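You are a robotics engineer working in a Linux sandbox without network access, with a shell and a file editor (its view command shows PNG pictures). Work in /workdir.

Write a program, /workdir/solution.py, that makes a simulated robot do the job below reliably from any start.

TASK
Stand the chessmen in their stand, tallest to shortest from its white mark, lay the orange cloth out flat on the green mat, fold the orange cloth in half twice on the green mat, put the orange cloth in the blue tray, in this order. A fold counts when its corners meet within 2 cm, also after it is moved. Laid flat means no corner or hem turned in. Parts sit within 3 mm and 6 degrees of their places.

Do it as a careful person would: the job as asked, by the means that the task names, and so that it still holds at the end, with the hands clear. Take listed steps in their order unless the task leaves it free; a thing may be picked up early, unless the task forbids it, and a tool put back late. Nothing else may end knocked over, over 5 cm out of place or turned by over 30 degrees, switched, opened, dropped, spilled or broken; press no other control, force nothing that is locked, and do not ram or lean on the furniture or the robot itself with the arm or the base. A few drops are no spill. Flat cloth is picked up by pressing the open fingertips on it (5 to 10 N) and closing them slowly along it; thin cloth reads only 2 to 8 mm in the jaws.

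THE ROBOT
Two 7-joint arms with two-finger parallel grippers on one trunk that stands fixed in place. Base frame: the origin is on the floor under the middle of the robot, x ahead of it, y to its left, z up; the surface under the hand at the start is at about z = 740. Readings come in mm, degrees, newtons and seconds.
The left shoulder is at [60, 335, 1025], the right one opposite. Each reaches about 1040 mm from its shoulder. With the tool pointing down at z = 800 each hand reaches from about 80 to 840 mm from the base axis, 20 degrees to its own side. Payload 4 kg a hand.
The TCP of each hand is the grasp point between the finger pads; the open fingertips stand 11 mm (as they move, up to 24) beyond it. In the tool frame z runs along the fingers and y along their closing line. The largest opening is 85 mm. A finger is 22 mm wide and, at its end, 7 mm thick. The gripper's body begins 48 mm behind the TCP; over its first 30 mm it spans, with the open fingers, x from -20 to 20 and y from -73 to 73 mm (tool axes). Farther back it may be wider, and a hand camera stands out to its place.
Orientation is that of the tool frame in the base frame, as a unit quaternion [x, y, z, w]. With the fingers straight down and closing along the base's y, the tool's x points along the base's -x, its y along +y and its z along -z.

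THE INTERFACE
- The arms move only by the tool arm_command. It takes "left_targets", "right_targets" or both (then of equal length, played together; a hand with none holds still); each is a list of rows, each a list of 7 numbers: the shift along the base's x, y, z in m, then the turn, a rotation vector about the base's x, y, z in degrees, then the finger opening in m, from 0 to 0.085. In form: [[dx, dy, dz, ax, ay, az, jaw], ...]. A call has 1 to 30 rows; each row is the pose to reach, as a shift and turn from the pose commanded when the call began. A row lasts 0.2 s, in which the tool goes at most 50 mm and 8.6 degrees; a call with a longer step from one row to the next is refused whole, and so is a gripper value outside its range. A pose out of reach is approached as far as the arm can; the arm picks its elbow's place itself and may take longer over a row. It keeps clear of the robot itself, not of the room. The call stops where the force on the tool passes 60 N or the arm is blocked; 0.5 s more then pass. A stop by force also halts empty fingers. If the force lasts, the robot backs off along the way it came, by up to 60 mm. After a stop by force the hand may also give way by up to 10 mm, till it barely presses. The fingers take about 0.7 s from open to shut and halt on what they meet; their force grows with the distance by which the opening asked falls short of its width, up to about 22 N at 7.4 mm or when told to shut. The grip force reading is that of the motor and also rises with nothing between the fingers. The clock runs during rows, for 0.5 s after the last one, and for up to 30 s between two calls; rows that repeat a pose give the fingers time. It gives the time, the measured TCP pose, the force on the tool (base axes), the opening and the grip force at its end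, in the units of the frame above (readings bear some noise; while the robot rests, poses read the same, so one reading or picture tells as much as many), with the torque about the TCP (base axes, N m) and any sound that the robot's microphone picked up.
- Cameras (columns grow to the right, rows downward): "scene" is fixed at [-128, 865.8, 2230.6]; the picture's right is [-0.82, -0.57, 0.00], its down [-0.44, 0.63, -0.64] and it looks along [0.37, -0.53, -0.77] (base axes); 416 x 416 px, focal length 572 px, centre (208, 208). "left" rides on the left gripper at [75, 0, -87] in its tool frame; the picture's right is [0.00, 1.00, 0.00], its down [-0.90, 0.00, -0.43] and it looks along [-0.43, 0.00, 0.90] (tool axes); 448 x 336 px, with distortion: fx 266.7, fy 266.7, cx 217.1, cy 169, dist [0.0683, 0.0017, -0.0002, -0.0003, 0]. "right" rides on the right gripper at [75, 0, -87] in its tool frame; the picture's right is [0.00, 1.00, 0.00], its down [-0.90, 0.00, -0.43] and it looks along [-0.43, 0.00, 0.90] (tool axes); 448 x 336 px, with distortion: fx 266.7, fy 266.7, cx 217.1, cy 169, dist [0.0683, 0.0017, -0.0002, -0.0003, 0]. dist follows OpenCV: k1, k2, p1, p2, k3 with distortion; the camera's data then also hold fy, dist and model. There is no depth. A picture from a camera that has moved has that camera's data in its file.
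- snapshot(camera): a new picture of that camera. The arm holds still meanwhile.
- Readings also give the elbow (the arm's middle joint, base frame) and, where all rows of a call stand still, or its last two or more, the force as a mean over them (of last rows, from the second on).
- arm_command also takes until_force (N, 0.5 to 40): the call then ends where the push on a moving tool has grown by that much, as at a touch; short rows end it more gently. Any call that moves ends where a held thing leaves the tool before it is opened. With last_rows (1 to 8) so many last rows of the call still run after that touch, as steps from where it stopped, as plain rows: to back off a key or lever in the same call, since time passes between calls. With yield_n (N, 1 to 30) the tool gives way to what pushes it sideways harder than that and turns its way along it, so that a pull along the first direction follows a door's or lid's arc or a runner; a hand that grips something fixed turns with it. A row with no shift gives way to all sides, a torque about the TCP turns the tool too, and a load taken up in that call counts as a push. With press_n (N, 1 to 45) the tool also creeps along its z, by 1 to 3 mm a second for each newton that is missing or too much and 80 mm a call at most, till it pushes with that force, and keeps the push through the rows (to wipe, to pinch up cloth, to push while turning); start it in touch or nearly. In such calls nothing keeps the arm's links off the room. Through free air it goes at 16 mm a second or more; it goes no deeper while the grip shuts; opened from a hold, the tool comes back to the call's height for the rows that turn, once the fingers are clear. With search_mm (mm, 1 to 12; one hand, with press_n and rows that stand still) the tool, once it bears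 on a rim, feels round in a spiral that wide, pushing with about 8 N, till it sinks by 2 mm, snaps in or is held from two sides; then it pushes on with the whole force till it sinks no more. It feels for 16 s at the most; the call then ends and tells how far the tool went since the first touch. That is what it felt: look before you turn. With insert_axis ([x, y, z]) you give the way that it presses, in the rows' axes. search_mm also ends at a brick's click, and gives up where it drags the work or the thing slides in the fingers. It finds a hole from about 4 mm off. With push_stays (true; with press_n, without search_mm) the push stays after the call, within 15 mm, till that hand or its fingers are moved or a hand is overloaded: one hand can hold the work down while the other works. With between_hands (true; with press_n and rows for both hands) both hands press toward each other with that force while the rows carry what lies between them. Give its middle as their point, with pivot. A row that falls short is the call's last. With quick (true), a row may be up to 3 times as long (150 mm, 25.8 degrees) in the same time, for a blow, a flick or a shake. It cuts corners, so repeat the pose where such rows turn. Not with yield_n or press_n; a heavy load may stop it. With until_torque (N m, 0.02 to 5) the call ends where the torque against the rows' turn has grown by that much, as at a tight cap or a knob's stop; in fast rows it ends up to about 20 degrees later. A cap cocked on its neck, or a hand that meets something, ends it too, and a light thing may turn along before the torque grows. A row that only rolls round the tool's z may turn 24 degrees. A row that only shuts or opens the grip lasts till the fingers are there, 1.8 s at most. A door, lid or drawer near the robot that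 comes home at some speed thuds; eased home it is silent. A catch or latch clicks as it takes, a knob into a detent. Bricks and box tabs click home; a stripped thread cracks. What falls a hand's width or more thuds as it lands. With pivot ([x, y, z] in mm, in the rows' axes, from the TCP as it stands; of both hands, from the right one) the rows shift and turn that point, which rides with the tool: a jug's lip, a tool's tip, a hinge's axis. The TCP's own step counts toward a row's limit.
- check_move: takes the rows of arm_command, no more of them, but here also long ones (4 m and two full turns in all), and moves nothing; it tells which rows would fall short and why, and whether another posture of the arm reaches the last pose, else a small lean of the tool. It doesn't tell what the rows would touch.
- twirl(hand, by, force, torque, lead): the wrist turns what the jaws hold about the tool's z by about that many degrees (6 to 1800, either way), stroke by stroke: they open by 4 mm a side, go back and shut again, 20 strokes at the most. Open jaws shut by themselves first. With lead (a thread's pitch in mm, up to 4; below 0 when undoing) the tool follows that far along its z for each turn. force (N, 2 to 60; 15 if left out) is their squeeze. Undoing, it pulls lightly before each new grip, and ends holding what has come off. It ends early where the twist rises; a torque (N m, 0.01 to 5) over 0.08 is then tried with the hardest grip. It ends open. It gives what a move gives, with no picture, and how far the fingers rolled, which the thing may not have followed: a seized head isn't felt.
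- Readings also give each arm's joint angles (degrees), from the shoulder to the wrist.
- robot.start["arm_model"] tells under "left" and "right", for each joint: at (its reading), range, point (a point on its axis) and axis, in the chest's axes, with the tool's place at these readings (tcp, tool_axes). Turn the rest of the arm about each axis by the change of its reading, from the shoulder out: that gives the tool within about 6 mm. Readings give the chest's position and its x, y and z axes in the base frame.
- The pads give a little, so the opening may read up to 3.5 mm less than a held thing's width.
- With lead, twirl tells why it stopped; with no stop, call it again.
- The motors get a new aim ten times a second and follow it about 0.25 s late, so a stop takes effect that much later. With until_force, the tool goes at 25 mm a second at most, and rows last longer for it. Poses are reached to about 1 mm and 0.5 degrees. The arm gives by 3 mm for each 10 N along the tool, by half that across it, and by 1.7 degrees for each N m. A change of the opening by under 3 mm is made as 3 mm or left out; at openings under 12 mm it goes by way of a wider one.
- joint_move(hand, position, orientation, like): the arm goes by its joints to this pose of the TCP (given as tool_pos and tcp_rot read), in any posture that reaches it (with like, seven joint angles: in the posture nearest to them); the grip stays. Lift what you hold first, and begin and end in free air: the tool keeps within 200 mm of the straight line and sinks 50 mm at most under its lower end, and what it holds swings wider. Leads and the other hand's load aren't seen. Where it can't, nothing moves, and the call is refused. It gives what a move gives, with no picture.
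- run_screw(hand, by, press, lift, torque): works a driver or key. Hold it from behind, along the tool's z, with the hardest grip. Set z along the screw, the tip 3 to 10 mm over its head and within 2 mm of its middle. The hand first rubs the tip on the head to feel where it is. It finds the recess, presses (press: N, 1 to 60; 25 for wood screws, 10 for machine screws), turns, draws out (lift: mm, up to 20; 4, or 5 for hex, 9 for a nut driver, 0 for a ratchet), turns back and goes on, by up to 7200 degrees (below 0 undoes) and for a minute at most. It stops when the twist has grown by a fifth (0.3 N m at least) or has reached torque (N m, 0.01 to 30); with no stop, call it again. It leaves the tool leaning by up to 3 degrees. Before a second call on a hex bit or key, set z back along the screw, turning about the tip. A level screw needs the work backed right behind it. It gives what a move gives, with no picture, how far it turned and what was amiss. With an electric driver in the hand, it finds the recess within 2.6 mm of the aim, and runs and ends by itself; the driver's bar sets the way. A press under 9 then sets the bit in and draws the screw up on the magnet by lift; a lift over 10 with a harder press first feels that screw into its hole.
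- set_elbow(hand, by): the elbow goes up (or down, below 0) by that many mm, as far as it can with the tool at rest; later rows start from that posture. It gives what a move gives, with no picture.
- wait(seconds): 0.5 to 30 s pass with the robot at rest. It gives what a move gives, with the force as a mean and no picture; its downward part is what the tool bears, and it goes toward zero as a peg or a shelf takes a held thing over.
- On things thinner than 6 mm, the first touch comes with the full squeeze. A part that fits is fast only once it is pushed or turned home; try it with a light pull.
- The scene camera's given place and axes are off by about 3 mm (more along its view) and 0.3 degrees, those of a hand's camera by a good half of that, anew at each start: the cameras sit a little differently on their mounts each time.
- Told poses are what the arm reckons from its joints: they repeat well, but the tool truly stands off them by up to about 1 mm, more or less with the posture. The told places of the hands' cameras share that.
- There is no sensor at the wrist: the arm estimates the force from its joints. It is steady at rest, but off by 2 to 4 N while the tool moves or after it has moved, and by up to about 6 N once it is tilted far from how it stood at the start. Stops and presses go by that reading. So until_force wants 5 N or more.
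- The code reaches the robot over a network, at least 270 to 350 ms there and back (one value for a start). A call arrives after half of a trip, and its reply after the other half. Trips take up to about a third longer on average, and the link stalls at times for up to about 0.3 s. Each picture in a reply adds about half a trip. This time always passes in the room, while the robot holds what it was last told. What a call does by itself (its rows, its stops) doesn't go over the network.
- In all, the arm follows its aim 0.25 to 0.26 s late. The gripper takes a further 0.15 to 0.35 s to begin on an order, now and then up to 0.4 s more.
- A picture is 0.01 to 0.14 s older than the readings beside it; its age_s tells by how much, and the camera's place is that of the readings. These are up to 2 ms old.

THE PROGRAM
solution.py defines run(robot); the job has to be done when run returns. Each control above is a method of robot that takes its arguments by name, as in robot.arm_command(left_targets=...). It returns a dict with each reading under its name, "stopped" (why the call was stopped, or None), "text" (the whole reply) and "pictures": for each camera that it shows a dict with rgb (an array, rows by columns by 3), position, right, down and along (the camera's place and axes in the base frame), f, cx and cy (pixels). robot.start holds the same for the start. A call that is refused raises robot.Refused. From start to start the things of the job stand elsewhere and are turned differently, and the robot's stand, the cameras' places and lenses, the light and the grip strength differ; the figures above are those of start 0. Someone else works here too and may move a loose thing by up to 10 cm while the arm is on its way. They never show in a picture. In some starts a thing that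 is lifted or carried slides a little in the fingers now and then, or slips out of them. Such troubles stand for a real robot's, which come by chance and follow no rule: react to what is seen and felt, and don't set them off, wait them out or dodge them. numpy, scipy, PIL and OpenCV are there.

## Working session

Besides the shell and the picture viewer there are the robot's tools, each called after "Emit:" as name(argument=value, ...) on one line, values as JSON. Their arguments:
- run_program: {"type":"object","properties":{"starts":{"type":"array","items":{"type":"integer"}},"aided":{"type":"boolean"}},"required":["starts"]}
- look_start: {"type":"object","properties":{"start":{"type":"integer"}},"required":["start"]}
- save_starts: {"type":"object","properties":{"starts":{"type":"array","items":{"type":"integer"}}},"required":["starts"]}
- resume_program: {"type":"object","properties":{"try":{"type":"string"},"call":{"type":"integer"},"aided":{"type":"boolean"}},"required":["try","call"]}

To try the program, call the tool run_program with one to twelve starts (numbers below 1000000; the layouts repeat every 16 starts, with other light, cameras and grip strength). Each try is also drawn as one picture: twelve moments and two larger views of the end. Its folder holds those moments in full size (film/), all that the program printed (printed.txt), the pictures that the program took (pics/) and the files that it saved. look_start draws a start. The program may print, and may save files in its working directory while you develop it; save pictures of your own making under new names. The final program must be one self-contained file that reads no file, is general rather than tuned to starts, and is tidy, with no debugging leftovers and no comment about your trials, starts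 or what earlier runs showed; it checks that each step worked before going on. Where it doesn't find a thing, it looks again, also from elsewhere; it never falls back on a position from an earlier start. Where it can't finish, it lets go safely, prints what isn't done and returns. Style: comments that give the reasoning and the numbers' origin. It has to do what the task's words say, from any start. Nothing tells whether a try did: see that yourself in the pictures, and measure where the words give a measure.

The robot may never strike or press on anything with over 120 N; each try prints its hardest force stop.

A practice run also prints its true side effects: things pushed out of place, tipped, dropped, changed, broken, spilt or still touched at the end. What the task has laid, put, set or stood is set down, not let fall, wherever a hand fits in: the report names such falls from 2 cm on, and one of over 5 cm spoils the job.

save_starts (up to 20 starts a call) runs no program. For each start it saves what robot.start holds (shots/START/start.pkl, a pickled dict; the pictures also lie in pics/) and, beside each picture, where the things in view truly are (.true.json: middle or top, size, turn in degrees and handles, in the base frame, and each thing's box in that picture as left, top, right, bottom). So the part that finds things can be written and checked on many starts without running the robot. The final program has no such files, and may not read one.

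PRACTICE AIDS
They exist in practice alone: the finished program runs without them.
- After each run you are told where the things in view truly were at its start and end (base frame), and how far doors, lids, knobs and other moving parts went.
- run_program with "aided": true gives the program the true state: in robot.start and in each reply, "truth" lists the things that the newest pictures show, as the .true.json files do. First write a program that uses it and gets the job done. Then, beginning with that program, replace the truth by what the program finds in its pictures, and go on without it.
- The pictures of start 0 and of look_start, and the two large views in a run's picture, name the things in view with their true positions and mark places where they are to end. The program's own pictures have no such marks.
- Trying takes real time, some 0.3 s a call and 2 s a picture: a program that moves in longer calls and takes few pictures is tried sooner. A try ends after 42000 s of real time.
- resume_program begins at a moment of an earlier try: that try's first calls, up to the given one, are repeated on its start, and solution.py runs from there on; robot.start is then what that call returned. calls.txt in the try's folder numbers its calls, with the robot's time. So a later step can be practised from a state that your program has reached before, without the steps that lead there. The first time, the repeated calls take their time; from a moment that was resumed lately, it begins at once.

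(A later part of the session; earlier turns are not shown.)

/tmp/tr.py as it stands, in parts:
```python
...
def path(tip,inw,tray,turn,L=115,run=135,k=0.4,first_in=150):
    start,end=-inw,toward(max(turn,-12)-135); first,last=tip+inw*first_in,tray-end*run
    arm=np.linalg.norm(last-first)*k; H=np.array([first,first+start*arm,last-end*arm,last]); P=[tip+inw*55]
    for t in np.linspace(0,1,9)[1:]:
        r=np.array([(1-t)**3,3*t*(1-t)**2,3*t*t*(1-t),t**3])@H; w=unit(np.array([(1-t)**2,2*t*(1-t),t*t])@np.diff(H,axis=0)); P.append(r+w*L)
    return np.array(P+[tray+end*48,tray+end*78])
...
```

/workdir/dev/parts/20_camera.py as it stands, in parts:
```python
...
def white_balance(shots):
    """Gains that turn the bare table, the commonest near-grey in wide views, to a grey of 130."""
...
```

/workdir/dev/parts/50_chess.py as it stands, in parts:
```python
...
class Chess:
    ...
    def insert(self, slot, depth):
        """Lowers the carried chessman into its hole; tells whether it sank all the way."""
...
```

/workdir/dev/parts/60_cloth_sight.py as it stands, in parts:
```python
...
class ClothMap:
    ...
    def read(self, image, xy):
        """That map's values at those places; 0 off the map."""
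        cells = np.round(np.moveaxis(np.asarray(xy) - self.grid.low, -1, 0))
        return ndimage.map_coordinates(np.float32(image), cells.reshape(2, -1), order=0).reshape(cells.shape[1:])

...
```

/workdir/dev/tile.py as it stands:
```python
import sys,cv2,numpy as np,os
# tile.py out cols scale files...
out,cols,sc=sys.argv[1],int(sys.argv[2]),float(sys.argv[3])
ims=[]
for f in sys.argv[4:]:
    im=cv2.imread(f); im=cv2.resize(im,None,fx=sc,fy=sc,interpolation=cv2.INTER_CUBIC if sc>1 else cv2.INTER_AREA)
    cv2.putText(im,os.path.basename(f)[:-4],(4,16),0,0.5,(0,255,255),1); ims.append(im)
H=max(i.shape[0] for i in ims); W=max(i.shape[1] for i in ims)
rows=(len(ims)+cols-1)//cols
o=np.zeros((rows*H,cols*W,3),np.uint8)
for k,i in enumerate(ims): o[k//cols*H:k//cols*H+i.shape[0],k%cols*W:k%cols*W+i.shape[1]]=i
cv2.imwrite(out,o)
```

```bash
cd /workdir && cat dev/parts/30_chess_sight.py
```

```text
# ---- The chessmen and their stand (mm, measured on the set)

STAND_SIZE, STAND_TOP = (260.0, 52.0), TABLE + 20.0
HOLES, HOLE_RADIUS, HOLE_DEPTH = (np.arange(6) - 2.5) * 42.0, 10.3, 8.0
MARK_AT = (121.0, 18.0)                     # the white mark lies in a corner of the top
SOLE_RADIUS = 9.2
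FOOT = [(0, 8.9), (9.3, 9.6), (12.5, 7.9), (13, 8.1), (19.5, 5.9)]
PROFILES = {                                # (height, radius) from the sole up, as the outline shows in a picture
    "king": FOOT + [(44.5, 3.8), (48.5, 8.4), (49.5, 5.4), (65, 8.5), (68, 2.6), (71, 1.6), (76, 2.7), (80, 1.0)],
    "queen": FOOT + [(43, 3.7), (44.8, 8.3), (47, 5.6), (62, 9.2), (62.5, 1.6), (65.5, 3.1), (69, 0.6)],
    "bishop": FOOT + [(35, 4.6), (36, 8.4), (41, 5.0), (43, 6.9), (50, 5.6), (57.8, 1.6), (60, 0.6)],
    "rook": FOOT + [(33.8, 5.7), (38.8, 9.1), (50, 8.4)],
    "pawn": FOOT + [(24, 3.6), (26, 8.4), (29.5, 2.6), (32, 5.5), (35, 6.3), (38, 5.3), (42, 1.1)],
}
GRIP_AT = {"king": 42, "queen": 38, "bishop": 28, "rook": 28, "pawn": 22}      # fingertips just under the collar
COLLAR = {"king": 50, "queen": 46, "bishop": 37, "rook": 42, "pawn": 27}       # a wide place near the weight's middle
LYING_AXIS = 9.0                            # how high the axis of a lying chessman is
ROW = ("king", "queen", "bishop", "rook", "pawn", "pawn")       # tallest to shortest
UP = np.array([0.0, 0.0, 1.0])
RING = np.array([toward(angle) for angle in range(0, 360, 20)])


def height(kind):
    return PROFILES[kind][-1][0]


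def stand_match(stand, pictures):
    """How sharply the pictures show the stand's outline and the rims of its holes, if it lies so."""
    total, count = 0.0, 0.0
    rims = (np.column_stack([HOLES, 0 * HOLES])[:, None] + RING * HOLE_RADIUS).reshape(-1, 2)
    rims, rim_ways = np.column_stack([rims, np.full(len(rims), STAND_TOP)]), np.tile(RING, (len(HOLES), 1))
    for picture in pictures:
        camera, edges, edge_ways = stand.within(picture.position), [], []
        for way, half, half_along in [((s, 0), STAND_SIZE[0] / 2, STAND_SIZE[1] / 2) for s in (-1, 1)] + \
                                     [((0, s), STAND_SIZE[1] / 2, STAND_SIZE[0] / 2) for s in (-1, 1)]:
            # A side that faces the camera shows its wall, so the outline is that wall's foot.
            z = TABLE if camera @ way > half else STAND_TOP
            for t in np.arange(4 - half_along, half_along - 3, 4.0):
                edges.append((*(np.array(way) * half + across(way) * t), z))
                edge_ways.append(way)
        # Wood is redder than the holes' felt even in a sheen, and has less blue than the table.
        for points, ways, weights in ((rims, rim_ways, (1.0, 0.0, -0.55)),
                                      (np.array(edges), np.array(edge_ways), (0.0, 0.3, 0.7))):
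            step = np.column_stack([ways, np.zeros(len(ways))]) * 1.2
            rgb, free = picture.sample(stand.out(np.array([points - step, points + step])), picture.soft, picture.free)
            level = np.log(np.maximum(rgb @ weights, 0.0) + 10.0)
            seen = free.min(axis=0) * (1 - brass(rgb).max(axis=0))
            total, count = total + (np.clip(level[1] - level[0], -0.2, 0.6) * seen).sum(), count + seen.sum()
    return total / (count + 20.0)


def fit_stand(stand, pictures):
    """The stand's frame near a guess, and how sharply it shows."""
    found, match = climb(lambda v: stand_match(Frame(v[:2], v[2]), pictures),
                         (*stand.middle, stand.turn), (1.6, 1.6, 0.8))
    return Frame(found[:2], found[2]), match


def find_stand(pictures, before=None):
    """The stand's frame with its first axis running away from the white mark, or None.
    Where the king hides the mark, the stand as it was seen before tells which end that is."""
    grid = Grid(*WORK_AREA, 3.0)
    rough, match = find_rectangle(grid.mean(pictures, walnut, STAND_TOP), grid, STAND_SIZE,
                                  np.arange(0.0, 180.0, 3.0))
    if match < 0.4:
        return None
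    # Chessmen in it blur the rough place along its length.
    guesses = [Frame(rough.out((along, 0.0)), rough.turn) for along in (-14.0, -7.0, 0.0, 7.0, 14.0)] + [before or rough]
    stand, match = max((fit_stand(guess, pictures) for guess in guesses), key=lambda fit: fit[1])
    corners = np.array([[(end * MARK_AT[0] + t, side * MARK_AT[1], STAND_TOP) for t in (-3, 0, 3)]
                        for end in (-1, 1) for side in (-1, 1)])
    light, seen = 0.0, 1e-3
    for picture in pictures:
        rgb, free = picture.sample(stand.out(corners), picture.soft, picture.free)
        light, seen = light + (rgb[..., 2] * free).sum(axis=1), seen + free.sum(axis=1)
    ends = (light / seen).reshape(2, 2).max(axis=1)
    LOG("   stand", match, ends)
    if match > 0.1 and ends.max() > max(100.0, 1.4 * ends.min()):
        return Frame(stand.middle, stand.turn + 180.0 * np.argmax(ends))
    if match > 0.1 and before is not None:
        return Frame(stand.middle, before.turn + wrap(stand.turn - before.turn, 180.0))
    return None


def fit_ring(picture, level, seen, middle, radius, span):
    """The middle of the level circle whose arc toward the camera has the most level inside and the least outside,
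    and that contrast."""
    first = heading(picture.position - middle) - span / 2
    ways = np.array([(*toward(first + angle), 0.0) for angle in np.linspace(0.0, span, 22)])

    def contrast(xy):
        ring = np.array([*xy, middle[2]]) + ways * radius
        values, free = picture.sample(np.array([ring - ways, ring + ways]), level, seen)
        return ((values[0] - values[1]) * free.min(axis=0)).sum() / (free.min(axis=0).sum() + 2.0)

    return climb(contrast, middle[:2], (1.6, 1.6), halvings=4)


def offset_to_hole(picture, sole, hole):
    """How far a carried chessman's sole has to go to be over a hole just below it; None if either isn't there.
    Both lie on nearly one ray, so the error of the camera's mounting drops out of the difference."""
    r, g, b = np.moveaxis(picture.rgb, -1, 0)
    past_brass = picture.free * (cv2.dilate(picture.brass, np.ones((5, 5), np.uint8)) < 0.5)
    rim, rim_contrast = fit_ring(picture, 0.55 * b - r, past_brass, (*hole[:2], STAND_TOP), HOLE_RADIUS, 220.0)
    foot, foot_contrast = max((fit_ring(picture, np.minimum(g - b, 30.0), np.ones_like(r), sole + shift, SOLE_RADIUS, 160.0)
                               for shift in np.outer((-3, 0, 3), unit((picture.position - sole) * (1, 1, 0)))),
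                              key=lambda fit: fit[1])
    LOG("    rings", rim - hole[:2], foot - sole[:2], rim_contrast, foot_contrast)
    return rim - foot if min(rim_contrast, foot_contrast) > 7.0 else None


class Man:
    """A chessman: its kind, the middle of its sole and the way from there to its top."""

    def __init__(self, kind, sole, axis=UP):
        self.kind, self.sole, self.axis = kind, np.array(sole, float), unit(axis)

    @classmethod
    def around(cls, kind, middle, axis):
        return cls(kind, middle - unit(axis) * height(kind) / 2, axis)

    def at(self, along):
        return self.sole + self.axis * along

    @property
    def middle(self):
        return self.at(height(self.kind) / 2)

    @property
    def tilt(self):
        return math.degrees(math.acos(np.clip(self.axis[2], -1.0, 1.0)))

    @property
    def lies(self):
        return self.tilt > 45.0

    @property
    def rings(self):
        """A ring of points at each height of its profile."""
        first = unit(np.cross(self.axis, (1.0, 0.3, 0.4)))
        along, radius = np.array(PROFILES[self.kind]).T[:, :, None, None]
        return self.sole + along * self.axis + radius * (RING @ [first, np.cross(self.axis, first)])

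    def covers(self, picture, corner, zoom, size):
        """Its outline, filled, in a zoomed part of a picture."""
        mask = np.zeros(size, np.uint8)
        rings = np.round(((picture.pixels(self.rings) - corner + 0.5) * zoom - 0.5) * 16).astype(np.int32)
        for lower, upper in zip(rings, rings[1:]):
            cv2.fillConvexPoly(mask, cv2.convexHull(np.concatenate([lower, upper])), 1, shift=4)
        return mask


class Evidence:
    """What one picture says about brass around a chessman: 1 for it, -1 against, 0 where the view is blocked."""
    ZOOM = 3

    def __init__(self, picture, man, others=()):
        self.picture = picture
        king = Man.around("king", man.middle, man.axis) if man.lies else Man("king", man.sole, man.axis)
        rings = picture.pixels(king.rings).reshape(-1, 2)
        size = np.array(picture.free.shape[::-1])
        self.low = np.clip(rings.min(axis=0) - 25, 0, size - 2).astype(int)
        high = np.clip(rings.max(axis=0) + 25, self.low + 2, size).astype(int)
        window = np.s_[self.low[1]:high[1], self.low[0]:high[0]]
        self.votes = cv2.resize((2 * picture.brass[window] - 1) * picture.free[window], None,
                                fx=self.ZOOM, fy=self.ZOOM)
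        for other in others:
            self.votes[cv2.dilate(self.shape(other), np.ones((9, 9), np.uint8)) > 0] = 0

    def shape(self, man):
        return man.covers(self.picture, self.low, self.ZOOM, self.votes.shape)

    def count(self, man):
        """The sum of the votes within its outline, and their number, in pixels."""
        votes = self.votes[self.shape(man) > 0]
        return np.array([votes.sum(), np.count_nonzero(votes)]) / self.ZOOM ** 2

    def fit(self, man, about=None):
        """The chessman shifted, and turned about that axis, to where the picture shows it; its votes and their number."""
        def moved(values):
            axis = man.axis if about is None else Rotation.from_rotvec(about * values[2], degrees=True).apply(man.axis)
            return Man.around(man.kind, man.middle + (*values[:2], 0.0), axis)

        steps = (2.0, 2.0) if about is None else (2.0, 2.0, 5.0)
        found = moved(climb(lambda values: self.count(moved(values))[0], np.zeros(len(steps)), steps)[0])
        return found, *self.count(found)


def fit_man(man, evidence):
    """The chessman where the pictures show it, the votes for it, and their share (up to 1).
    Each picture gets its own small shift, so that the camera's mounting doesn't count against a kind."""
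    men, votes, counts = zip(*[e.fit(man, UP if man.lies else None) for e in evidence])
    found = Man.around(man.kind, np.average([m.middle for m in men], 0, np.maximum(votes, 1.0)),
                       np.average([m.axis for m in men], 0, np.maximum(votes, 1.0)))
    return found, sum(votes), sum(votes) / (sum(counts) + 30.0)


def fit_lying(kinds, guess, evidence):
    """The best fit of those kinds, lying either way round along the guess."""
    return max((fit_man(Man.around(kind, guess.middle, guess.axis * way), evidence) for kind in kinds for way in (1, -1)),
               key=lambda fit: fit[1])


def fit_kinds(sole, evidence):
    """Each kind's fit at that place. One that has caught on a hole's rim leans by about 15 degrees."""
    def most(fit):
        return max(fit.values(), key=lambda found: found[1])

    fit = {kind: fit_man(Man(kind, sole), evidence) for kind in PROFILES}
    if sole[2] > MAT_TOP and most(fit)[2] > 0.4:
        leaning = max(({kind: fit_man(Man(kind, sole, (*toward(way) * 0.27, 1.0)), evidence) for kind in PROFILES}
                       for way in range(0, 360, 45)), key=lambda fit: most(fit)[1])
        LOG("   lean", most(leaning)[1] / most(fit)[1])
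        if most(leaning)[1] > 1.03 * most(fit)[1]:
            fit = leaning
    return fit, most(fit)


def best_views(man, pictures, others, count=4):
    evidence = [Evidence(picture, man, others) for picture in pictures]
    return sorted(evidence, key=lambda e: -e.count(man)[1])[:count]


def find_standing(pictures):
    """Places on the table where every view shows an upright of brass on a ground that isn't; the clearest first."""
    grid = Grid(*WORK_AREA, 2.0)
    ring = np.float32(np.abs(np.hypot(*np.mgrid[-11:12, -11:12]) - 9.5) < 1.5)
    worst, total, views = np.ones(grid.xy.shape[:2]), 0.0, 0.0
    for picture in pictures:
        levels = np.array([picture.sample(grid.at(TABLE + z), picture.brass, picture.free) for z in (2, 8, 16, 26, 36)])
        seen = levels[:, 1].min(axis=0) > 0.9
        upright = cv2.blur(levels[:, 0].mean(axis=0), (5, 5)) - cv2.filter2D(levels[0, 0], -1, ring / ring.sum())
        worst, total, views = np.where(seen, np.minimum(worst, upright), worst), total + upright * seen, views + seen
    score = np.where(views >= 2, (worst + total / np.maximum(views, 1)) / 2, 0.0)
    cells = np.argwhere((score > 0.4) & (score == ndimage.maximum_filter(score, 13)))
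    return [grid.place(cell) for cell in sorted(cells, key=lambda cell: -score[tuple(cell)])]


def find_lying(pictures, standing, ground):
    """Rough guesses for the long patches of brass that the standing chessmen don't account for.
    Only what lies at the height asked falls on one place in all views."""
    grid = Grid(*WORK_AREA, 2.0)
    points = np.dstack([grid.xy, ground(grid.xy) + LYING_AXIS])
    total, views = 0.0, 0.0
    for picture in pictures:
        hidden = sum(man.covers(picture, 0.0, 1, picture.free.shape) for man in standing) + 0 * picture.free
        share, free = picture.sample(points, picture.brass, picture.free * (cv2.dilate(hidden, np.ones((5, 5))) == 0))
        total, views = total + share * (free > 0.9), views + (free > 0.9)
    labels, count = ndimage.label(ndimage.binary_closing((views >= 2) & (total > 0.62 * views)))
    guesses = []
    for label in range(1, count + 1):
        xy = grid.xy[labels == label]
        if 180 < len(xy) * grid.step ** 2 < 2600:                   # from half a pawn to two kings
            axis = np.linalg.eigh(np.cov(xy.T))[1][:, 1]
            along = (xy - xy.mean(axis=0)) @ axis
            middle = xy.mean(axis=0) + axis * (along.min() + along.max()) / 2
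            guesses.append(Man.around("bishop", np.append(middle, ground(middle) + LYING_AXIS), np.append(axis, 0.0)))
    return guesses


def name_standing(soles, pictures, holes):
    """The standing chessmen in the row's order, each at the place whose outlines suit it best, or None."""
    fits = []
    for sole in soles:
        # A guess on top of another one can't hide it.
        others = [Man("queen", other) for other in soles if norm(other - sole) > 17.0]
        fit, (man, _, share) = fit_kinds(sole, best_views(Man("king", sole), pictures, others))
        LOG("   guess", sole, man.kind, man.sole, "share", share, "tilt", man.tilt, np.array([f[1] for f in fit.values()]) - max(f[1] for f in fit.values()))
        new = all(norm((man.sole - known[man.kind][0].sole)[:2]) > 15.0 for known in fits)
        if new and share > 0.72 and norm(man.sole - sole) < 12.0:
            fits.append(fit)
    # Standing in a hole counts a little for that hole's kind: it tells the two pawns apart, and makes up for the
    # king's thin cross. The queen's own outline outweighs it four times.
    votes = np.array([[fit[kind][1] - 2.0 * min(norm(fit[kind][0].sole - hole), 30.0) for fit in fits]
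                      for kind, hole in zip(ROW, holes)]).reshape(len(ROW), -1)
    row = [None] * len(ROW)
    for slot, index in zip(*optimize.linear_sum_assignment(-votes)):
        row[slot] = fits[index][ROW[slot]][0]
    return row
```

```bash
cd /workdir && cat dev/parts/50_chess.py
```

```text
# ---- Step 1: the chessmen

class Chess:
    """Stands the chessmen in their stand with the left hand, on whose side they are."""
    HAND = "left"
    JAW = 32.0                              # 6 mm of play on each side of a chessman
    CLEAR = TABLE + 108.0                   # over a king in the stand, by 16 mm
    # A hole leaves 1 mm of play. After a miss the aim is tried again a little off, mostly along the camera's view.
    PECKS = ((0, 0), (0, 0), (1.3, 0), (-1.3, 0), (0, 1.3), (0, -1.3))

    def __init__(self, station):
        self.at = station
        self.stand, self.row = None, [None] * len(ROW)

    # -- Where things are

    def hole(self, slot):
        """Where the sole of that place's chessman belongs."""
        return self.stand.out((HOLES[slot], 0.0, STAND_TOP - HOLE_DEPTH))

    def seated(self, slot):
        man = self.row[slot]
        return man is not None and man.tilt < 6.0 and norm(man.sole - self.hole(slot)) < 6.0

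    def others(self, slot):
        return [man for other, man in enumerate(self.row) if man is not None and other != slot]

    def obstacles(self, slot=None):
        top = np.moveaxis(np.mgrid[-130:131:10, -26:27:13, STAND_TOP:STAND_TOP + 1], 0, -1).reshape(-1, 3)
        return np.concatenate([leaflet_points(self.at.leaflet), self.stand.out(top),
                               *[man.rings.reshape(-1, 3) for man in self.others(slot)]])

    def ground(self, xy):
        on_stand = (np.abs(self.stand.within(xy)) < np.array(STAND_SIZE) / 2).all(axis=-1)
        return np.where(on_stand, STAND_TOP, self.at.ground(xy))

    def find_stand(self, turn):
        pictures = self.at.survey(self.HAND, turn)
        stand = find_stand(pictures, self.stand)
        if stand is None:
            raise LookAgain("the stand isn't in view")
        self.stand = stand
        return pictures

    def take_stock(self, turn):
        """Finds the stand and the chessmen in wide views, and tells the chessmen apart in close ones."""
        self.at.shift({self.HAND: [(0, 0, 0, OPEN)]})
        wide = self.find_stand(turn)
        if turn > 0 and None in self.row:       # one may have rolled across the mat
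            wide += self.at.survey(self.HAND, turn, ((380, 60, 0), (560, 20, 0), (480, -140, 30)))
        self.row = [None] * len(ROW)
        holes = [self.hole(slot) for slot in range(len(ROW))]
        fits = [fit_man(pawn, best_views(pawn, wide, ())) for pawn in (Man("pawn", hole) for hole in holes)]
        filled = [hole for hole, (pawn, _, share) in zip(holes, fits) if share > 0.3 and norm(pawn.sole - hole) < 10.0]
        loose = [np.append(xy, self.ground(xy)) for xy in find_standing(wide)
                 if self.may_be_man(xy) and min(norm(xy - hole[:2]) for hole in holes) > 14.0][:9]
        soles = filled + loose
        close = [self.look_at_slant(sole, soles) for sole in sorted(loose, key=lambda sole: sole[1])]
        close += [self.look_at_row(along) for along in (-170.0, -85.0, 0.0, 85.0, 170.0) if filled]
        self.row = name_standing(soles, close, holes)
        standing = self.others(None)
        for guess in find_lying(wide, standing, self.ground) if None in self.row else ():
            missing = [kind for kind, man in zip(ROW, self.row) if man is None]
            if missing and self.may_be_man(guess.middle[:2]):
                man, _, share = fit_lying(set(missing), guess, [Evidence(self.look_down(guess), guess, standing)])
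                LOG("   lying", guess.middle, man.kind, man.middle, man.axis, share)
                if share > 0.6:
                    self.row[[kind == man.kind and known is None for kind, known in zip(ROW, self.row)].index(True)] = man
        TRUE(self.at, "row", "brass", [m and (m.kind, m.middle, m.tilt) for m in self.row])

    def may_be_man(self, xy):
        """Leaves out the leaflet's prints, and the things on the next table, beyond the leaflet's far end."""
        beyond = self.at.leaflet is not None and self.at.leaflet.within(xy)[1] > LEAFLET_WIDTH / 2 + 100.0
        return not beyond and not self.at.on_leaflet(xy) and xy[1] > self.at.mat.middle[1] - MAT_SIZE / 2

    # -- Moving and looking

    def go(self, *way, **options):
        stopped = self.at.move(self.HAND, *way, **options)
        if stopped:
            raise LookAgain(stopped)

    def touch_down(self, pose):
        """Slowly down to that pose or to a light touch before it; gives the pose reached."""
        stopped = self.at.move(self.HAND, pose, step=2.0, until_force=6.0)
        if stopped and "left the tool" in stopped:
            raise LookAgain(stopped)
        return self.at.pose(self.HAND)

    def grip(self):
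        self.at.shift({self.HAND: [(0, 0, 0, 0.0)] * 3})
        TRUE(self.at, "closed", "none")
        if not 12.0 < self.at.width(self.HAND) < 24.0:
            raise LookAgain("no chessman is in the fingers")
        return self.at.pose(self.HAND)

    def let_go(self):
        """Opens, and draws back along the fingers."""
        self.at.shift({self.HAND: [(0, 0, 0, self.JAW)] * 2})
        now = self.at.pose(self.HAND)
        self.at.move(self.HAND, now.but(by=now.axes[:, 2] / now.axes[2, 2] * max(self.CLEAR - now.tips[2], 0.0)))

    def roomiest(self, poses, slot, cost):
        """The pose that keeps the hand clearest of all else; with 10 mm to spare, the one of least cost."""
        obstacles = self.obstacles(slot)
        return max(poses, key=lambda pose: min(clearance(pose, obstacles), 10.0) - max(strain(self.HAND, pose), 0.0) - cost(pose))

    def yaws(self, xy):
        return np.arange(*yaw_range(self.HAND, xy), 5.0)

    def look_at_slant(self, sole, soles):
        """Heights show best at a slant, from a side on which no other chessman is in line."""
        def in_line(pose):
            offsets = [Frame(sole[:2], pose.yaw).within(other) for other in soles if other is not sole]
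            return sum(max(0.0, 30.0 - abs(side)) for ahead, side in offsets if abs(ahead) < 90) / 10 + abs(pose.yaw - 70) / 200

        self.go(self.roomiest([Pose((0, 0, 0), yaw).with_tips(sole[:2] - toward(yaw) * 60.0, self.CLEAR)
                               for yaw in self.yaws(sole)[::2] if 0 < yaw < 135], None, in_line), rest=1)
        return self.at.look(self.HAND)

    def look_at_row(self, along):
        """A view from beside the stand. Views from beyond its ends show a lean that those from its middle don't."""
        camera = min((self.stand.out((along, side)) for side in (-110.0, 110.0)), key=lambda xy: xy[0])
        yaw = np.clip(heading(self.stand.out((0.5 * along, 0.0)) - camera), *yaw_range(self.HAND, camera))
        self.go(Pose((0, 0, 0), yaw).with_tips(camera + toward(yaw) * CAMERA_AT[0], self.CLEAR), rest=1)
        return self.at.look(self.HAND)

    def look_down(self, man):
        """A view of a lying chessman from the side and above, with the fingers well apart."""
        xy = man.middle[:2]
        self.go(self.roomiest([Pose((0, 0, 0), yaw).with_tips(xy + toward(yaw) * 35.0, self.CLEAR) for yaw in self.yaws(xy)[::2]],
                              None, lambda pose: abs(toward(pose.yaw) @ man.axis[:2]) + abs(pose.yaw - 60) / 200), rest=1)
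        return self.at.look(self.HAND)

    # -- Standing chessmen

    def pick(self, slot):
        """Takes a standing chessman by its collar and lifts it; gives how far its sole is below the TCP."""
        man = self.row[slot]

        def grasp(man, yaw):
            xy = man.at(0.6 * GRIP_AT[man.kind])[:2]
            return Pose((*xy, man.sole[2] + GRIP_AT[man.kind] + tip_length(18.0)), yaw, jaw=self.JAW)

        # One that leans has to lean along the gap between the fingers.
        pose = self.roomiest([grasp(man, yaw) for yaw in self.yaws(man.sole)], slot,
                             lambda pose: abs(pose.yaw - 80) / 100 + 80 * abs(across(toward(pose.yaw)) @ man.axis[:2]))
        self.go(pose.with_tips(pose.p[:2], self.CLEAR), rest=1)
        # Someone may have moved it meanwhile.
        man, _, share = fit_man(man, [Evidence(self.at.look(self.HAND), man, self.others(slot))])
        TRUE(self.at, "hover", man.kind, man.middle, share, pose.yaw, clearance(pose, self.obstacles(slot)))
        if share < 0.6 or norm(man.sole - self.row[slot].sole) > 9.0:
            raise LookAgain(f"the {man.kind} isn't where it was")
        pose = grasp(man, pose.yaw)
        self.go(pose.with_tips(pose.p[:2], self.CLEAR), pose, step=25.0, rest=1)
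        held = self.grip()
        depth = held.p[2] - man.sole[2]
        self.go(held.but(p=(*held.p[:2], self.CLEAR + depth)))
        return depth

    def over_hole(self, slot, depth, rise):
        """The pose that holds the sole so high over the hole's rim, turned to fit between the neighbours."""
        along = 90.0 + wrap(self.stand.turn - 90.0, 180.0)
        poses = [Pose(self.hole(slot) + UP * depth, yaw, jaw=self.JAW) for yaw in self.yaws(self.hole(slot))]
        pose = self.roomiest(poses, slot, lambda pose: abs(pose.yaw - along) / 100)
        return pose.but(by=UP * (HOLE_DEPTH + rise), jaw=0.0)

    def follow_stand(self, slot, depth):
        """Brings the carried chessman over its hole, after the stand if someone has moved that."""
        for turn in range(1, 4):
            self.go(self.over_hole(slot, depth, self.CLEAR - STAND_TOP), rest=1)
            stand, match = fit_stand(self.stand, [self.at.look(self.HAND)])
            TRUE(self.at, "above", ROW[slot], stand.middle, stand.turn, match)
            if match > 0.12:
                self.stand = stand
                return
            seated = [other for other in range(len(ROW)) if other != slot and self.seated(other)]
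            self.find_stand(turn)
            for other in seated:
                self.row[other] = Man(ROW[other], self.hole(other))

    def insert(self, slot, depth):
        """Lowers the carried chessman into its hole; tells whether it sank all the way."""
        over, rim = self.over_hole(slot, depth, 25.0), STAND_TOP + depth
        self.go(over.but(p=(*over.p[:2], self.CLEAR + depth)))
        for peck in self.PECKS:
            self.go(over, step=25.0, rest=2)
            picture, now = self.at.look(self.HAND), self.at.pose(self.HAND)
            offset = offset_to_hole(picture, now.p + now.axes[:, 2] * depth, self.hole(slot))
            TRUE(self.at, "over", ROW[slot], offset, now.yaw)
            if offset is None:
                return False
            aim = Frame(now.p[:2] + offset, now.yaw).out(peck)
            self.go(over.but(p=(*aim, rim + 6.0)), step=10.0, rest=2)
            sunk = rim - self.touch_down(over.but(p=(*aim, rim - HOLE_DEPTH - 3.0))).p[2]
            TRUE(self.at, "down", ROW[slot], sunk, peck)
            if sunk > HOLE_DEPTH - 1.1:
                return True
            self.go(over.but(p=(*aim, rim + 14.0)))
            if abs(sunk) > 2.5:             # neither on the rim nor home: it has slid or turned in the fingers
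                return False
        return False

    def free_places(self, slot):
        """Places on the mat with nothing near them, the nearest to the hand first."""
        places = self.at.mat.out(np.moveaxis(np.mgrid[-120:121:40, -120:121:40], 0, -1).reshape(-1, 2))
        things, hand = self.obstacles(slot)[:, :2], self.at.pose(self.HAND).p[:2]
        return sorted(places, key=lambda xy: norm(xy - hand) + 20 * max(0.0, 90.0 - np.linalg.norm(things - xy, axis=1).min()))

    def set_aside(self, slot, depth):
        """Stands the carried chessman on the mat."""
        xy, now = self.free_places(slot)[0], self.at.pose(self.HAND)
        above = Pose((*xy, self.CLEAR + depth), np.clip(now.yaw, *yaw_range(self.HAND, xy)), jaw=0.0)
        self.go(now.but(p=(*now.p[:2], above.p[2])), above, above.but(p=(*xy, MAT_TOP + depth + 14.0)))
        self.touch_down(above.but(p=(*xy, MAT_TOP + depth - 5.0)))
        self.let_go()
        self.row[slot] = Man(ROW[slot], (*xy, MAT_TOP))

    def seat(self, slot):
        for other, man in enumerate(self.row):
            in_the_way = other != slot and man is not None and norm(man.middle[:2] - self.hole(slot)[:2]) < 24.0
            if in_the_way or other == slot and 6.0 < man.tilt and not man.lies:     # on the mat it rights itself
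                self.stand_up(other)
                self.set_aside(other, self.pick(other))
        for _ in range(3):
            self.stand_up(slot)
            depth = self.pick(slot)
            try:
                self.follow_stand(slot, depth)
                if self.insert(slot, depth):
                    self.let_go()
                    self.row[slot] = Man(ROW[slot], self.hole(slot))
                    return
            finally:
                if self.at.jaw[self.HAND] == 0.0 and self.at.width(self.HAND) > 8.0:
                    self.set_aside(slot, depth)
        raise LookAgain(f"the {ROW[slot]} doesn't go into its hole")

    # -- Chessmen that have fallen over

    def raising(self, man, slot):
        """The poses to take a lying chessman at 45 degrees and to stand it down at 45 degrees the other way;
        None where there is no room for them. The camera is on the foot's side, where it stays off the table."""
        way, collar = unit(man.axis[:2]), man.at(COLLAR[man.kind])
        low, high = yaw_range(self.HAND, collar)
        yaw, ground = low + (heading(way) - low) % 360.0, float(self.at.ground(collar))
        # The pads' lowest corner, 8 mm from the fingertips' middle at this lean, goes right under the collar.
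        take = Pose((0, 0, 0), yaw, way * 45.0, 18.0).with_tips(collar[:2] - way * 8.0, ground + 1.5).but(jaw=self.JAW)
        put = take.but(lean=-take.lean, p=(0, 0, 0))
        put = put.but(p=np.append(collar[:2], ground) - put.axes @ take.axes.T @ (man.sole - take.p))
        level = abs(man.middle[2] - ground - LYING_AXIS) < 5.0 and abs(self.at.past_mat(collar)) > 20.0
        if not (level and low + 45.0 < yaw < high - 45.0):
            return None
        poses, obstacles = (take, take.but(lean=(0, 0)), put), self.obstacles(slot)
        if all(strain(self.HAND, pose.but(by=UP * rise)) < 0 and clearance(pose, obstacles) > 8.0
               for pose in poses for rise in (0.0, 100.0)):
            return take, put
        return None

    def carry_lying(self, slot):
        """Lays a lying chessman on the mat, turned so that there is room to raise it."""
        man = self.row[slot]
        grasps = [Pose((0, 0, 0), yaw + askew, jaw=self.JAW).with_tips(man.at(along)[:2], man.middle[2] - LYING_AXIS + 3.0)
                  for yaw in yaws_closing_along(self.HAND, man.middle, across(man.axis))
                  for askew in (0.0, -15.0, 15.0) for along in (COLLAR[man.kind], 8.0)]
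        grasp = self.roomiest(grasps, slot, lambda pose: grasps.index(pose) % 6 / 10)
        TRUE(self.at, "carry", man.kind, grasp.p, grasp.yaw, clearance(grasp, self.obstacles(slot)))
        self.go(grasp.with_tips(grasp.p[:2], self.CLEAR), grasp.but(by=UP * 22.0))
        self.go(self.touch_down(grasp).but(by=UP))
        held = self.grip()
        # The jaws have squared it, so it now lies along the tool.
        foot_first = toward(held.yaw) @ man.axis[:2] > 0
        for xy in self.free_places(slot):
            for yaw in sorted(self.yaws(xy)[::3], key=lambda yaw: abs(yaw - held.yaw)):
                way = toward(yaw) * (1 if foot_first else -1)
                laid = Man(man.kind, (*(xy - way * norm((grasp.p - man.sole)[:2])), MAT_TOP + LYING_AXIS), (*way, 0.0))
                if all(self.raising(Man(man.kind, laid.sole, (*toward(heading(way) + roll), 0.0)), slot) for roll in (-15, 15)):
                    down = held.but(yaw=yaw, jaw=18.0).with_tips(xy, MAT_TOP).but(jaw=0.0)
                    self.go(held.with_tips(held.p[:2], self.CLEAR + 10.0), down.with_tips(xy, self.CLEAR + 10.0), down.but(by=UP * 14.0))
                    self.touch_down(down)
                    self.let_go()
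                    self.row[slot] = laid
                    return
        raise LookAgain(f"there is no room to raise the {man.kind}")

    def stand_up(self, slot):
        for _ in range(3):
            man = self.row[slot]
            if not man.lies:
                return
            man, _, share = fit_lying([man.kind], man, [Evidence(self.look_down(man), man, self.others(slot))])
            TRUE(self.at, "lies", man.kind, man.middle, man.axis, share)
            if share < 0.6:
                raise LookAgain(f"the {man.kind} isn't where it lay")
            self.row[slot], poses = man, self.raising(man, slot)
            if poses is None:
                self.carry_lying(slot)
                continue
            take, put = poses
            self.go(take.but(by=UP * 105.0), take.but(by=UP * 22.0))
            self.go(self.touch_down(take).but(by=UP * 0.5))
            self.grip()
            take, put = take.but(jaw=0.0), put.but(jaw=0.0)
            self.go(take.but(by=UP * 70.0), put.but(by=UP * 40.0), put.but(by=UP * 12.0), step=25.0)
            TRUE(self.at, "raised", man.kind)
            self.touch_down(put.but(by=-UP * 6.0))
            TRUE(self.at, "put", man.kind, self.at.pose(self.HAND).p[2] - put.p[2])
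            self.let_go()
            xy = man.at(COLLAR[man.kind])[:2]
            self.row[slot] = Man(man.kind, (*xy, self.at.ground(xy)))
        if self.row[slot].lies:
            raise LookAgain(f"the {ROW[slot]} still lies")

    def run(self):
        """Each turn begins with a fresh look, so the last one checks the finished row."""
        for turn in range(16):
            try:
                self.take_stock(turn)
                left = [slot for slot in range(len(ROW)) if not self.seated(slot)]
                if not left:
                    return
                # Fallen ones come last, when the others are out of the way.
                for slot in sorted((slot for slot in left if self.row[slot]), key=lambda slot: self.row[slot].lies):
                    self.seat(slot)
            except LookAgain as why:
                TRUE(self.at, "LOOK AGAIN %s" % why, "brass")
                self.let_go()
        raise GiveUp("the chessmen aren't all in their stand")
```

```bash
cd /workdir && ls runs/112_start111/pics | head -30; head -c 1500 runs/112_start111/log.txt; cat runs/112_start111/printed.txt | head; python3 dev/tile.py dev/v.png 4 0.75 $(ls runs/112_start111/pics/*_left.png | head -12 | tail -11) $(ls runs/112_start111/pics/*_right.png | head -2 | tail -1)
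```

```text
000_left.json
000_left.png
000_right.json
000_right.png
000_scene.json
000_scene.png
005_right.json
005_right.png
008_right.json
008_right.png
010_right.json
010_right.png
013_right.json
013_right.png
016_left.json
016_left.png
019_left.json
019_left.png
021_left.json
021_left.png
024_left.json
024_left.png
027_left.json
027_left.png
030_left.json
030_left.png
033_left.json
033_left.png
035_left.json
035_left.png
mat [[560.5 -129.5] 0.00] leaflet [[744. 164.] 2.00]
 stand 0.27 [78.4 129.1]
 guess [366. 42. 740.] king [363. 39.5 740. ] share 0.98 tilt 0.00 [0. -54.6 -420.5 -297.4 -632.6]
 guess [620. 204. 740.] king [634.5 209.1 740. ] share 0.99 tilt 0.00 [0. -166. -836.8 -611.9 -1266.2]
 guess [622. 178. 740.] king [635.9 172.8 740. ] share 0.99 tilt 0.00 [0. -149.5 -844.4 -588.5 -1281.8]
row brass t58 [559.9 194.7 859.5] w85.2 [[king [363. 39.5 780. ] 0.00] None None None None None] | [[[581. 255. 750.] -86.00] [[513. 174. 780.] 0] [[508. 242. 775.] 0] [[392. 238. 770.] 0] [[653. 248. 765.] 0] [[641. 90. 761.] 0] [[410. 285. 761.] 0]]
hover king t62 [363.7 39.2 870.6] w31.6 [377.5 58.3 780. ] 0.88 77.72 193.32 | [[[581. 255. 750.] -86.00] [[513. 174. 780.] 0]]
LOOK AGAIN the king isn't where it was brass t62 [363.7 39.2 870.6] w31.6 | [[[581. 255. 750.] -86.00] [[513. 174. 780.] 0] [[508. 242. 775.] 0] [[392. 238. 770.] 0] [[653. 248. 765.] 0] [[641. 90. 761.] 0] [[410. 285. 761.] 0]]
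 stand 0.27 [76.1 129.3]
 guess [366. -146. 740.] pawn [355. -151.7 740. ] share 0.64 tilt 0.00 [-766.1 -9.2 -697.2 -151. 0. ]
 guess [366. 34. 740.] king [361.1 44.9 740. ] share 0.97 tilt 0.00 [0. -255.7 -2026.1 -1098. -2276.4]
 guess [366. -30. 740.] pawn [354.2 -28. 740. ] share 0.55 tilt 0.00 [-2295.4 -1583.8 -707.2 -666.4 0. ]
 guess [366. 4. 740.] pawn [354.5 -0.4 740. ] share 0.54 tilt 0.00 [-1760.7 -1680. -749.7 -585.5 0. ]
 guess [366. -62. 740.] pawn [355.7 -67.4 740. ] share 0.61 tilt 0.00 the chessmen aren't all in their stand
time
```

View /workdir/dev/v.png

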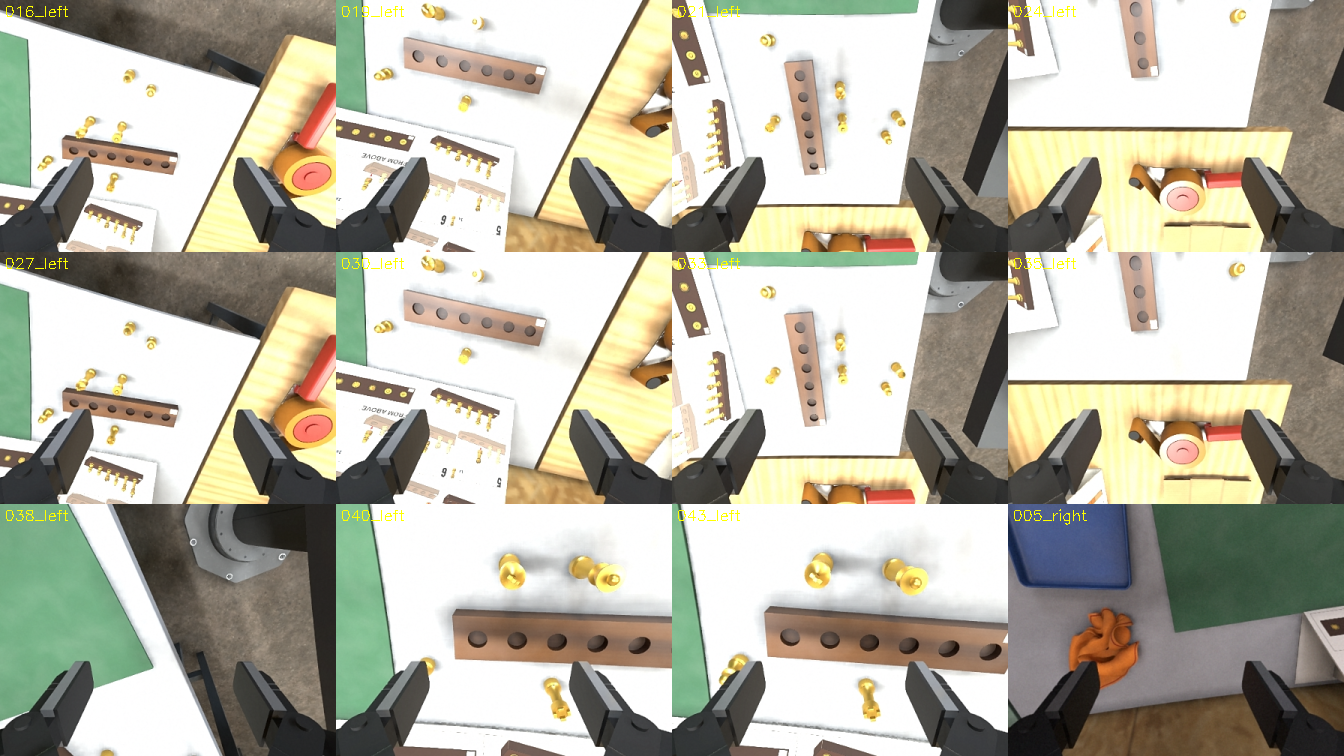

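```bash
cd /workdir && ls runs/112_start111/map_*.jpg | head -20; grep -E "^(MAP|kite|LOOK AGAIN [^t]|OUTLINE)" runs/112_start111/log.txt | cut -c1-130 | tail -12; ls runs/112_start111/pics/*_left.png | tail -4
```

```text
runs/112_start111/map_001_scan.jpg
runs/112_start111/map_002_close.jpg
runs/112_start111/map_003_scan.jpg
runs/112_start111/map_004_scan.jpg
runs/112_start111/map_005_close.jpg
runs/112_start111/map_006_scan.jpg
runs/112_start111/map_007_scan.jpg
runs/112_start111/map_008_close.jpg
runs/112_start111/map_009_scan.jpg
runs/112_start111/map_010_scan.jpg
runs/112_start111/map_011_close.jpg
runs/112_start111/map_012_scan.jpg
runs/112_start111/map_013_scan.jpg
runs/112_start111/map_014_close.jpg
runs/112_start111/map_015_scan.jpg
kite
MAP 9 scan t1080 open 0.02 [] | [[[572 -132 745] [738 -317 801] [569 -153 764] [474 -41 749]] 801.00 0.52]
MAP 10 scan t1116 open 0.52 [[[472 -40] 0.99 F e2]] | [[[572 -132 745] [755 -320 741] [569 -152 764] [474 -41 749]] 777.00 0.54]
OUTLINE 0.52 [0.] 584
MAP 11 close t1124 open 0.09 [[[473 -42] 0.99 F e2]] | [[[572 -132 745] [755 -320 741] [569 -152 764] [474 -41 749]] 777.00 0.54]
kite
MAP 12 scan t1161 open 0.02 [] | [[[570 -126 745] [475 -31 746] [550 -131 745] [739 -321 794]] 794.00 0.51]
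MAP 13 scan t1195 open 0.52 [[[475 -31] 0.99 F e0] [[760 -315] 0.39 F e3]] | [[[570 -126 745] [475 -31 746] [550 -131 745] [757 -3
OUTLINE 0.52 [0.] 558
MAP 14 close t1205 open 0.08 [[[477 -32] 0.99 F e2]] | [[[570 -126 745] [475 -31 746] [550 -131 745] [757 -314 742]] 777.00 0.52]
kite
MAP 15 scan t1239 open 0.14 [] | [[[576 -177 745] [749 -301 792] [562 -129 753] [470 -59 747]] 796.00 0.43]
runs/112_start111/pics/712_left.png
runs/112_start111/pics/714_left.png
runs/112_start111/pics/748_left.png
runs/112_start111/pics/750_left.png
```

```bash
cd /workdir && python3 dev/tile.py dev/v.png 3 0.9 runs/112_start111/pics/712_left.png runs/112_start111/pics/714_left.png runs/112_start111/pics/748_left.png; python3 -c "
import cv2,numpy as np
a=cv2.imread('/workdir/runs/112_start111/pics/712_left.png')[...,::-1]
m=(a[...,0]>240)&(a[...,2]<150)
print(np.percentile(a[m],[5,25,50,75,95],axis=0))
g=(a[...,1]>a[...,0]+40); print(np.percentile(a[g],[5,50,95],axis=0))
"; python3 - <<'E'
import cv2,glob,numpy as np
L=[]
for f in glob.glob('/workdir/runs/*/pics/000_left.png')+glob.glob('/workdir/runs/*/pics/000_right.png')+glob.glob('/workdir/shots/*/pics/*_left.png')+glob.glob('/workdir/shots/*/pics/*_right.png'):
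    pass
E
ls dev/*.py | head -60
```

```text
[[253. 177.  79.]
 [254. 207.  91.]
 [255. 219.  96.]
 [255. 229. 102.]
 [255. 243. 108.]]
[[100. 144.  90.]
 [227. 202. 127.]
 [255. 255. 255.]]
dev/c1.py
dev/c2.py
dev/crop.py
dev/fm.py
dev/hm.py
dev/hz.py
dev/k2.py
dev/kin.py
dev/kites.py
dev/lib.py
dev/mont.py
dev/o1.py
dev/o2.py
dev/o3.py
dev/o4.py
dev/o5.py
dev/old_60_b.py
dev/old_85_fold_b.py
dev/old_85_fold_c.py
dev/old_85_fold_d.py
dev/old_fold.py
dev/old_sight.py
dev/old_spread_kite.py
dev/old_spread_tri.py
dev/pk.py
dev/seq.py
dev/sm.py
dev/t1.py
dev/t10.py
dev/t2.py
dev/t3.py
dev/t4.py
dev/t5.py
dev/t6.py
dev/t7.py
dev/t8.py
dev/t9.py
dev/tile.py
dev/truth.py
dev/undef.py
dev/wz.py
dev/z.py
dev/zz.py
```

View /workdir/dev/v.png

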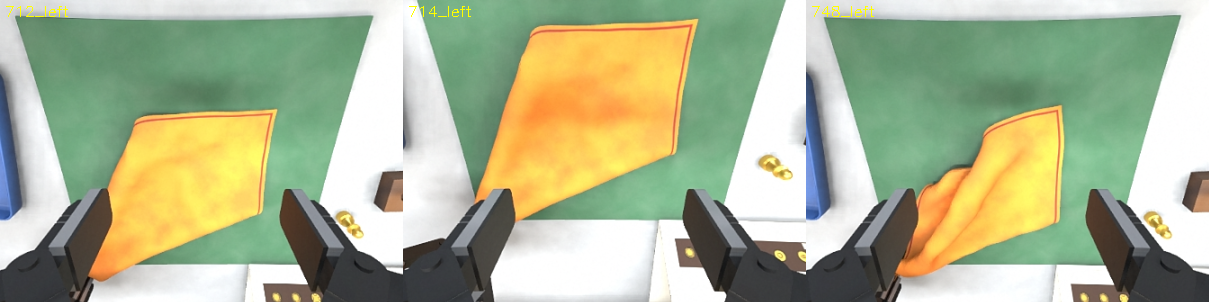

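```bash
cd /workdir && cat dev/lib.py | head -40; python3 - <<'E'
import cv2,glob,numpy as np,re,sys
sys.path.insert(0,'/workdir')
src=''.join(open(f).read() for f in sorted(glob.glob('/workdir/dev/parts/[12][0-9]_*.py')))
exec(src)
seen={}
for d in sorted(glob.glob('/workdir/runs/*_start*')):
    s=int(d.split('start')[-1])
    for h in('left','right'):
        fs=sorted(glob.glob(d+'/pics/0[0-2]?_%s.png'%h))[1:5]
        if len(fs)==4 and (s,h) not in seen and int(fs[-1].split('/')[-1][:3])<30 and 'mat' in open(d+'/log.txt').read(10) if glob.glob(d+'/log.txt') else False:
            seen[s,h]=white_balance([{'rgb':cv2.imread(f)[...,::-1]} for f in fs])
L=sorted((130/g.min(),k) for k,g in seen.items())
print(len(L),[(round(a),k) for a,k in L[:6]],[(round(a),k) for a,k in L[-10:]])
E
```

```text
import json,glob,sys,os,pickle,re
import numpy as np, cv2
def build(*names):
    src=''.join(open(f).read() for f in sorted(glob.glob('/workdir/dev/parts/[0-9][0-9]_*.py')) if not names or os.path.basename(f)[:2] in names)
    g={'LOG':lambda *a:print(*a,end=' '),'TRUE':lambda *a:None}; exec(compile(src,'parts','exec'),g); return g
def shot(f):
    f=f.rsplit('.',1)[0] if f.endswith(('.png','.json')) else f
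    d=json.load(open(f+'.json')); d['rgb']=cv2.imread(f+'.png')[:,:,::-1].copy(); return d
def save(f,rgb): cv2.imwrite(f,np.clip(rgb,0,255).astype(np.uint8)[:,:,::-1] if rgb.ndim==3 else np.clip(rgb,0,255).astype(np.uint8))
def tile(ims,cols):
    ims=[np.dstack([i]*3) if i.ndim==2 else i for i in ims]
    H=max(i.shape[0] for i in ims); W=max(i.shape[1] for i in ims); rows=(len(ims)+cols-1)//cols
    o=np.zeros((rows*H,cols*W,3),np.float32)
    for k,i in enumerate(ims): o[k//cols*H:k//cols*H+i.shape[0],k%cols*W:k%cols*W+i.shape[1]]=i
    return o
np.set_printoptions(precision=1,suppress=True,linewidth=200)
def survey(run,G):
    out=pickle.load(open(glob.glob(f'/workdir/runs/{run}')[0]+'/survey.pkl','rb'))
    gains={h:G['white_balance']([o[2] for o in out if o[0]==h][:4]) for h in('left','right')}
    pics=[(o[0],G['Picture'](o[2],o[1],gains[o[0]])) for o in out]
    T={}
    for o in out:
        for t in o[3]: T[(t['name'],tuple(t.get('centre',t.get('top'))))]=t
    return pics,list(T.values()),gains
def up(im): return np.ascontiguousarray(im[::-1,::-1])
def draw(m,cs=None,truth=None,G=None):
    a=np.ascontiguousarray(m.rgb.copy()); b=np.dstack([m.stripe*255]*3).astype(np.float32); b[...,2]=np.maximum(b[...,2],m.cloth*90); b=np.ascontiguousarray(b)
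    px=lambda p:tuple(int(round(v)) for v in (np.array(p[:2])-m.grid.low)[::-1])
    for c in (m.corners() if cs is None else cs):
        col=(0,255,0) if c.free else (0,255,255)
        for h in c.hems: cv2.line(a,px(c.tip),px(c.tip+h*22),col,1)
        cv2.putText(a,'%.2f'%c.score,px(c.tip+[-4,4]),0,0.45,(255,255,255),1)
    for t in (truth if truth is not None else []):
        for im in(a,b): cv2.circle(im,px(t),4,(255,0,255),1)
    return a,b
def loadmap(f,G):
    d=pickle.load(open(f,'rb')); pics=[]
    for p in d['pics']:
        q=object.__new__(G['Picture']); q.__dict__.update(p); q.rgb=np.float32(q.rgb); q.free=np.float32(q.free); q.soft=cv2.GaussianBlur(q.rgb,(0,0),0.7); pics.append(q)
    return G['ClothMap'](pics,d['low'],d['low']+np.array(d['shape'])-0.01),d
114 [(102, (37, 'left')), (103, (70, 'right')), (104, (102, 'left')), (106, (53, 'right')), (106, (102, 'right')), (109, (48, 'right'))] [(146, (66, 'right')), (147, (57, 'right')), (148, (67, 'left')), (148, (71, 'left')), (149, (93, 'left')), (153, (107, 'right')), (159, (11, 'right')), (160, (96, 'left')), (163, (1, 'left')), (256, (111, 'left'))]
```

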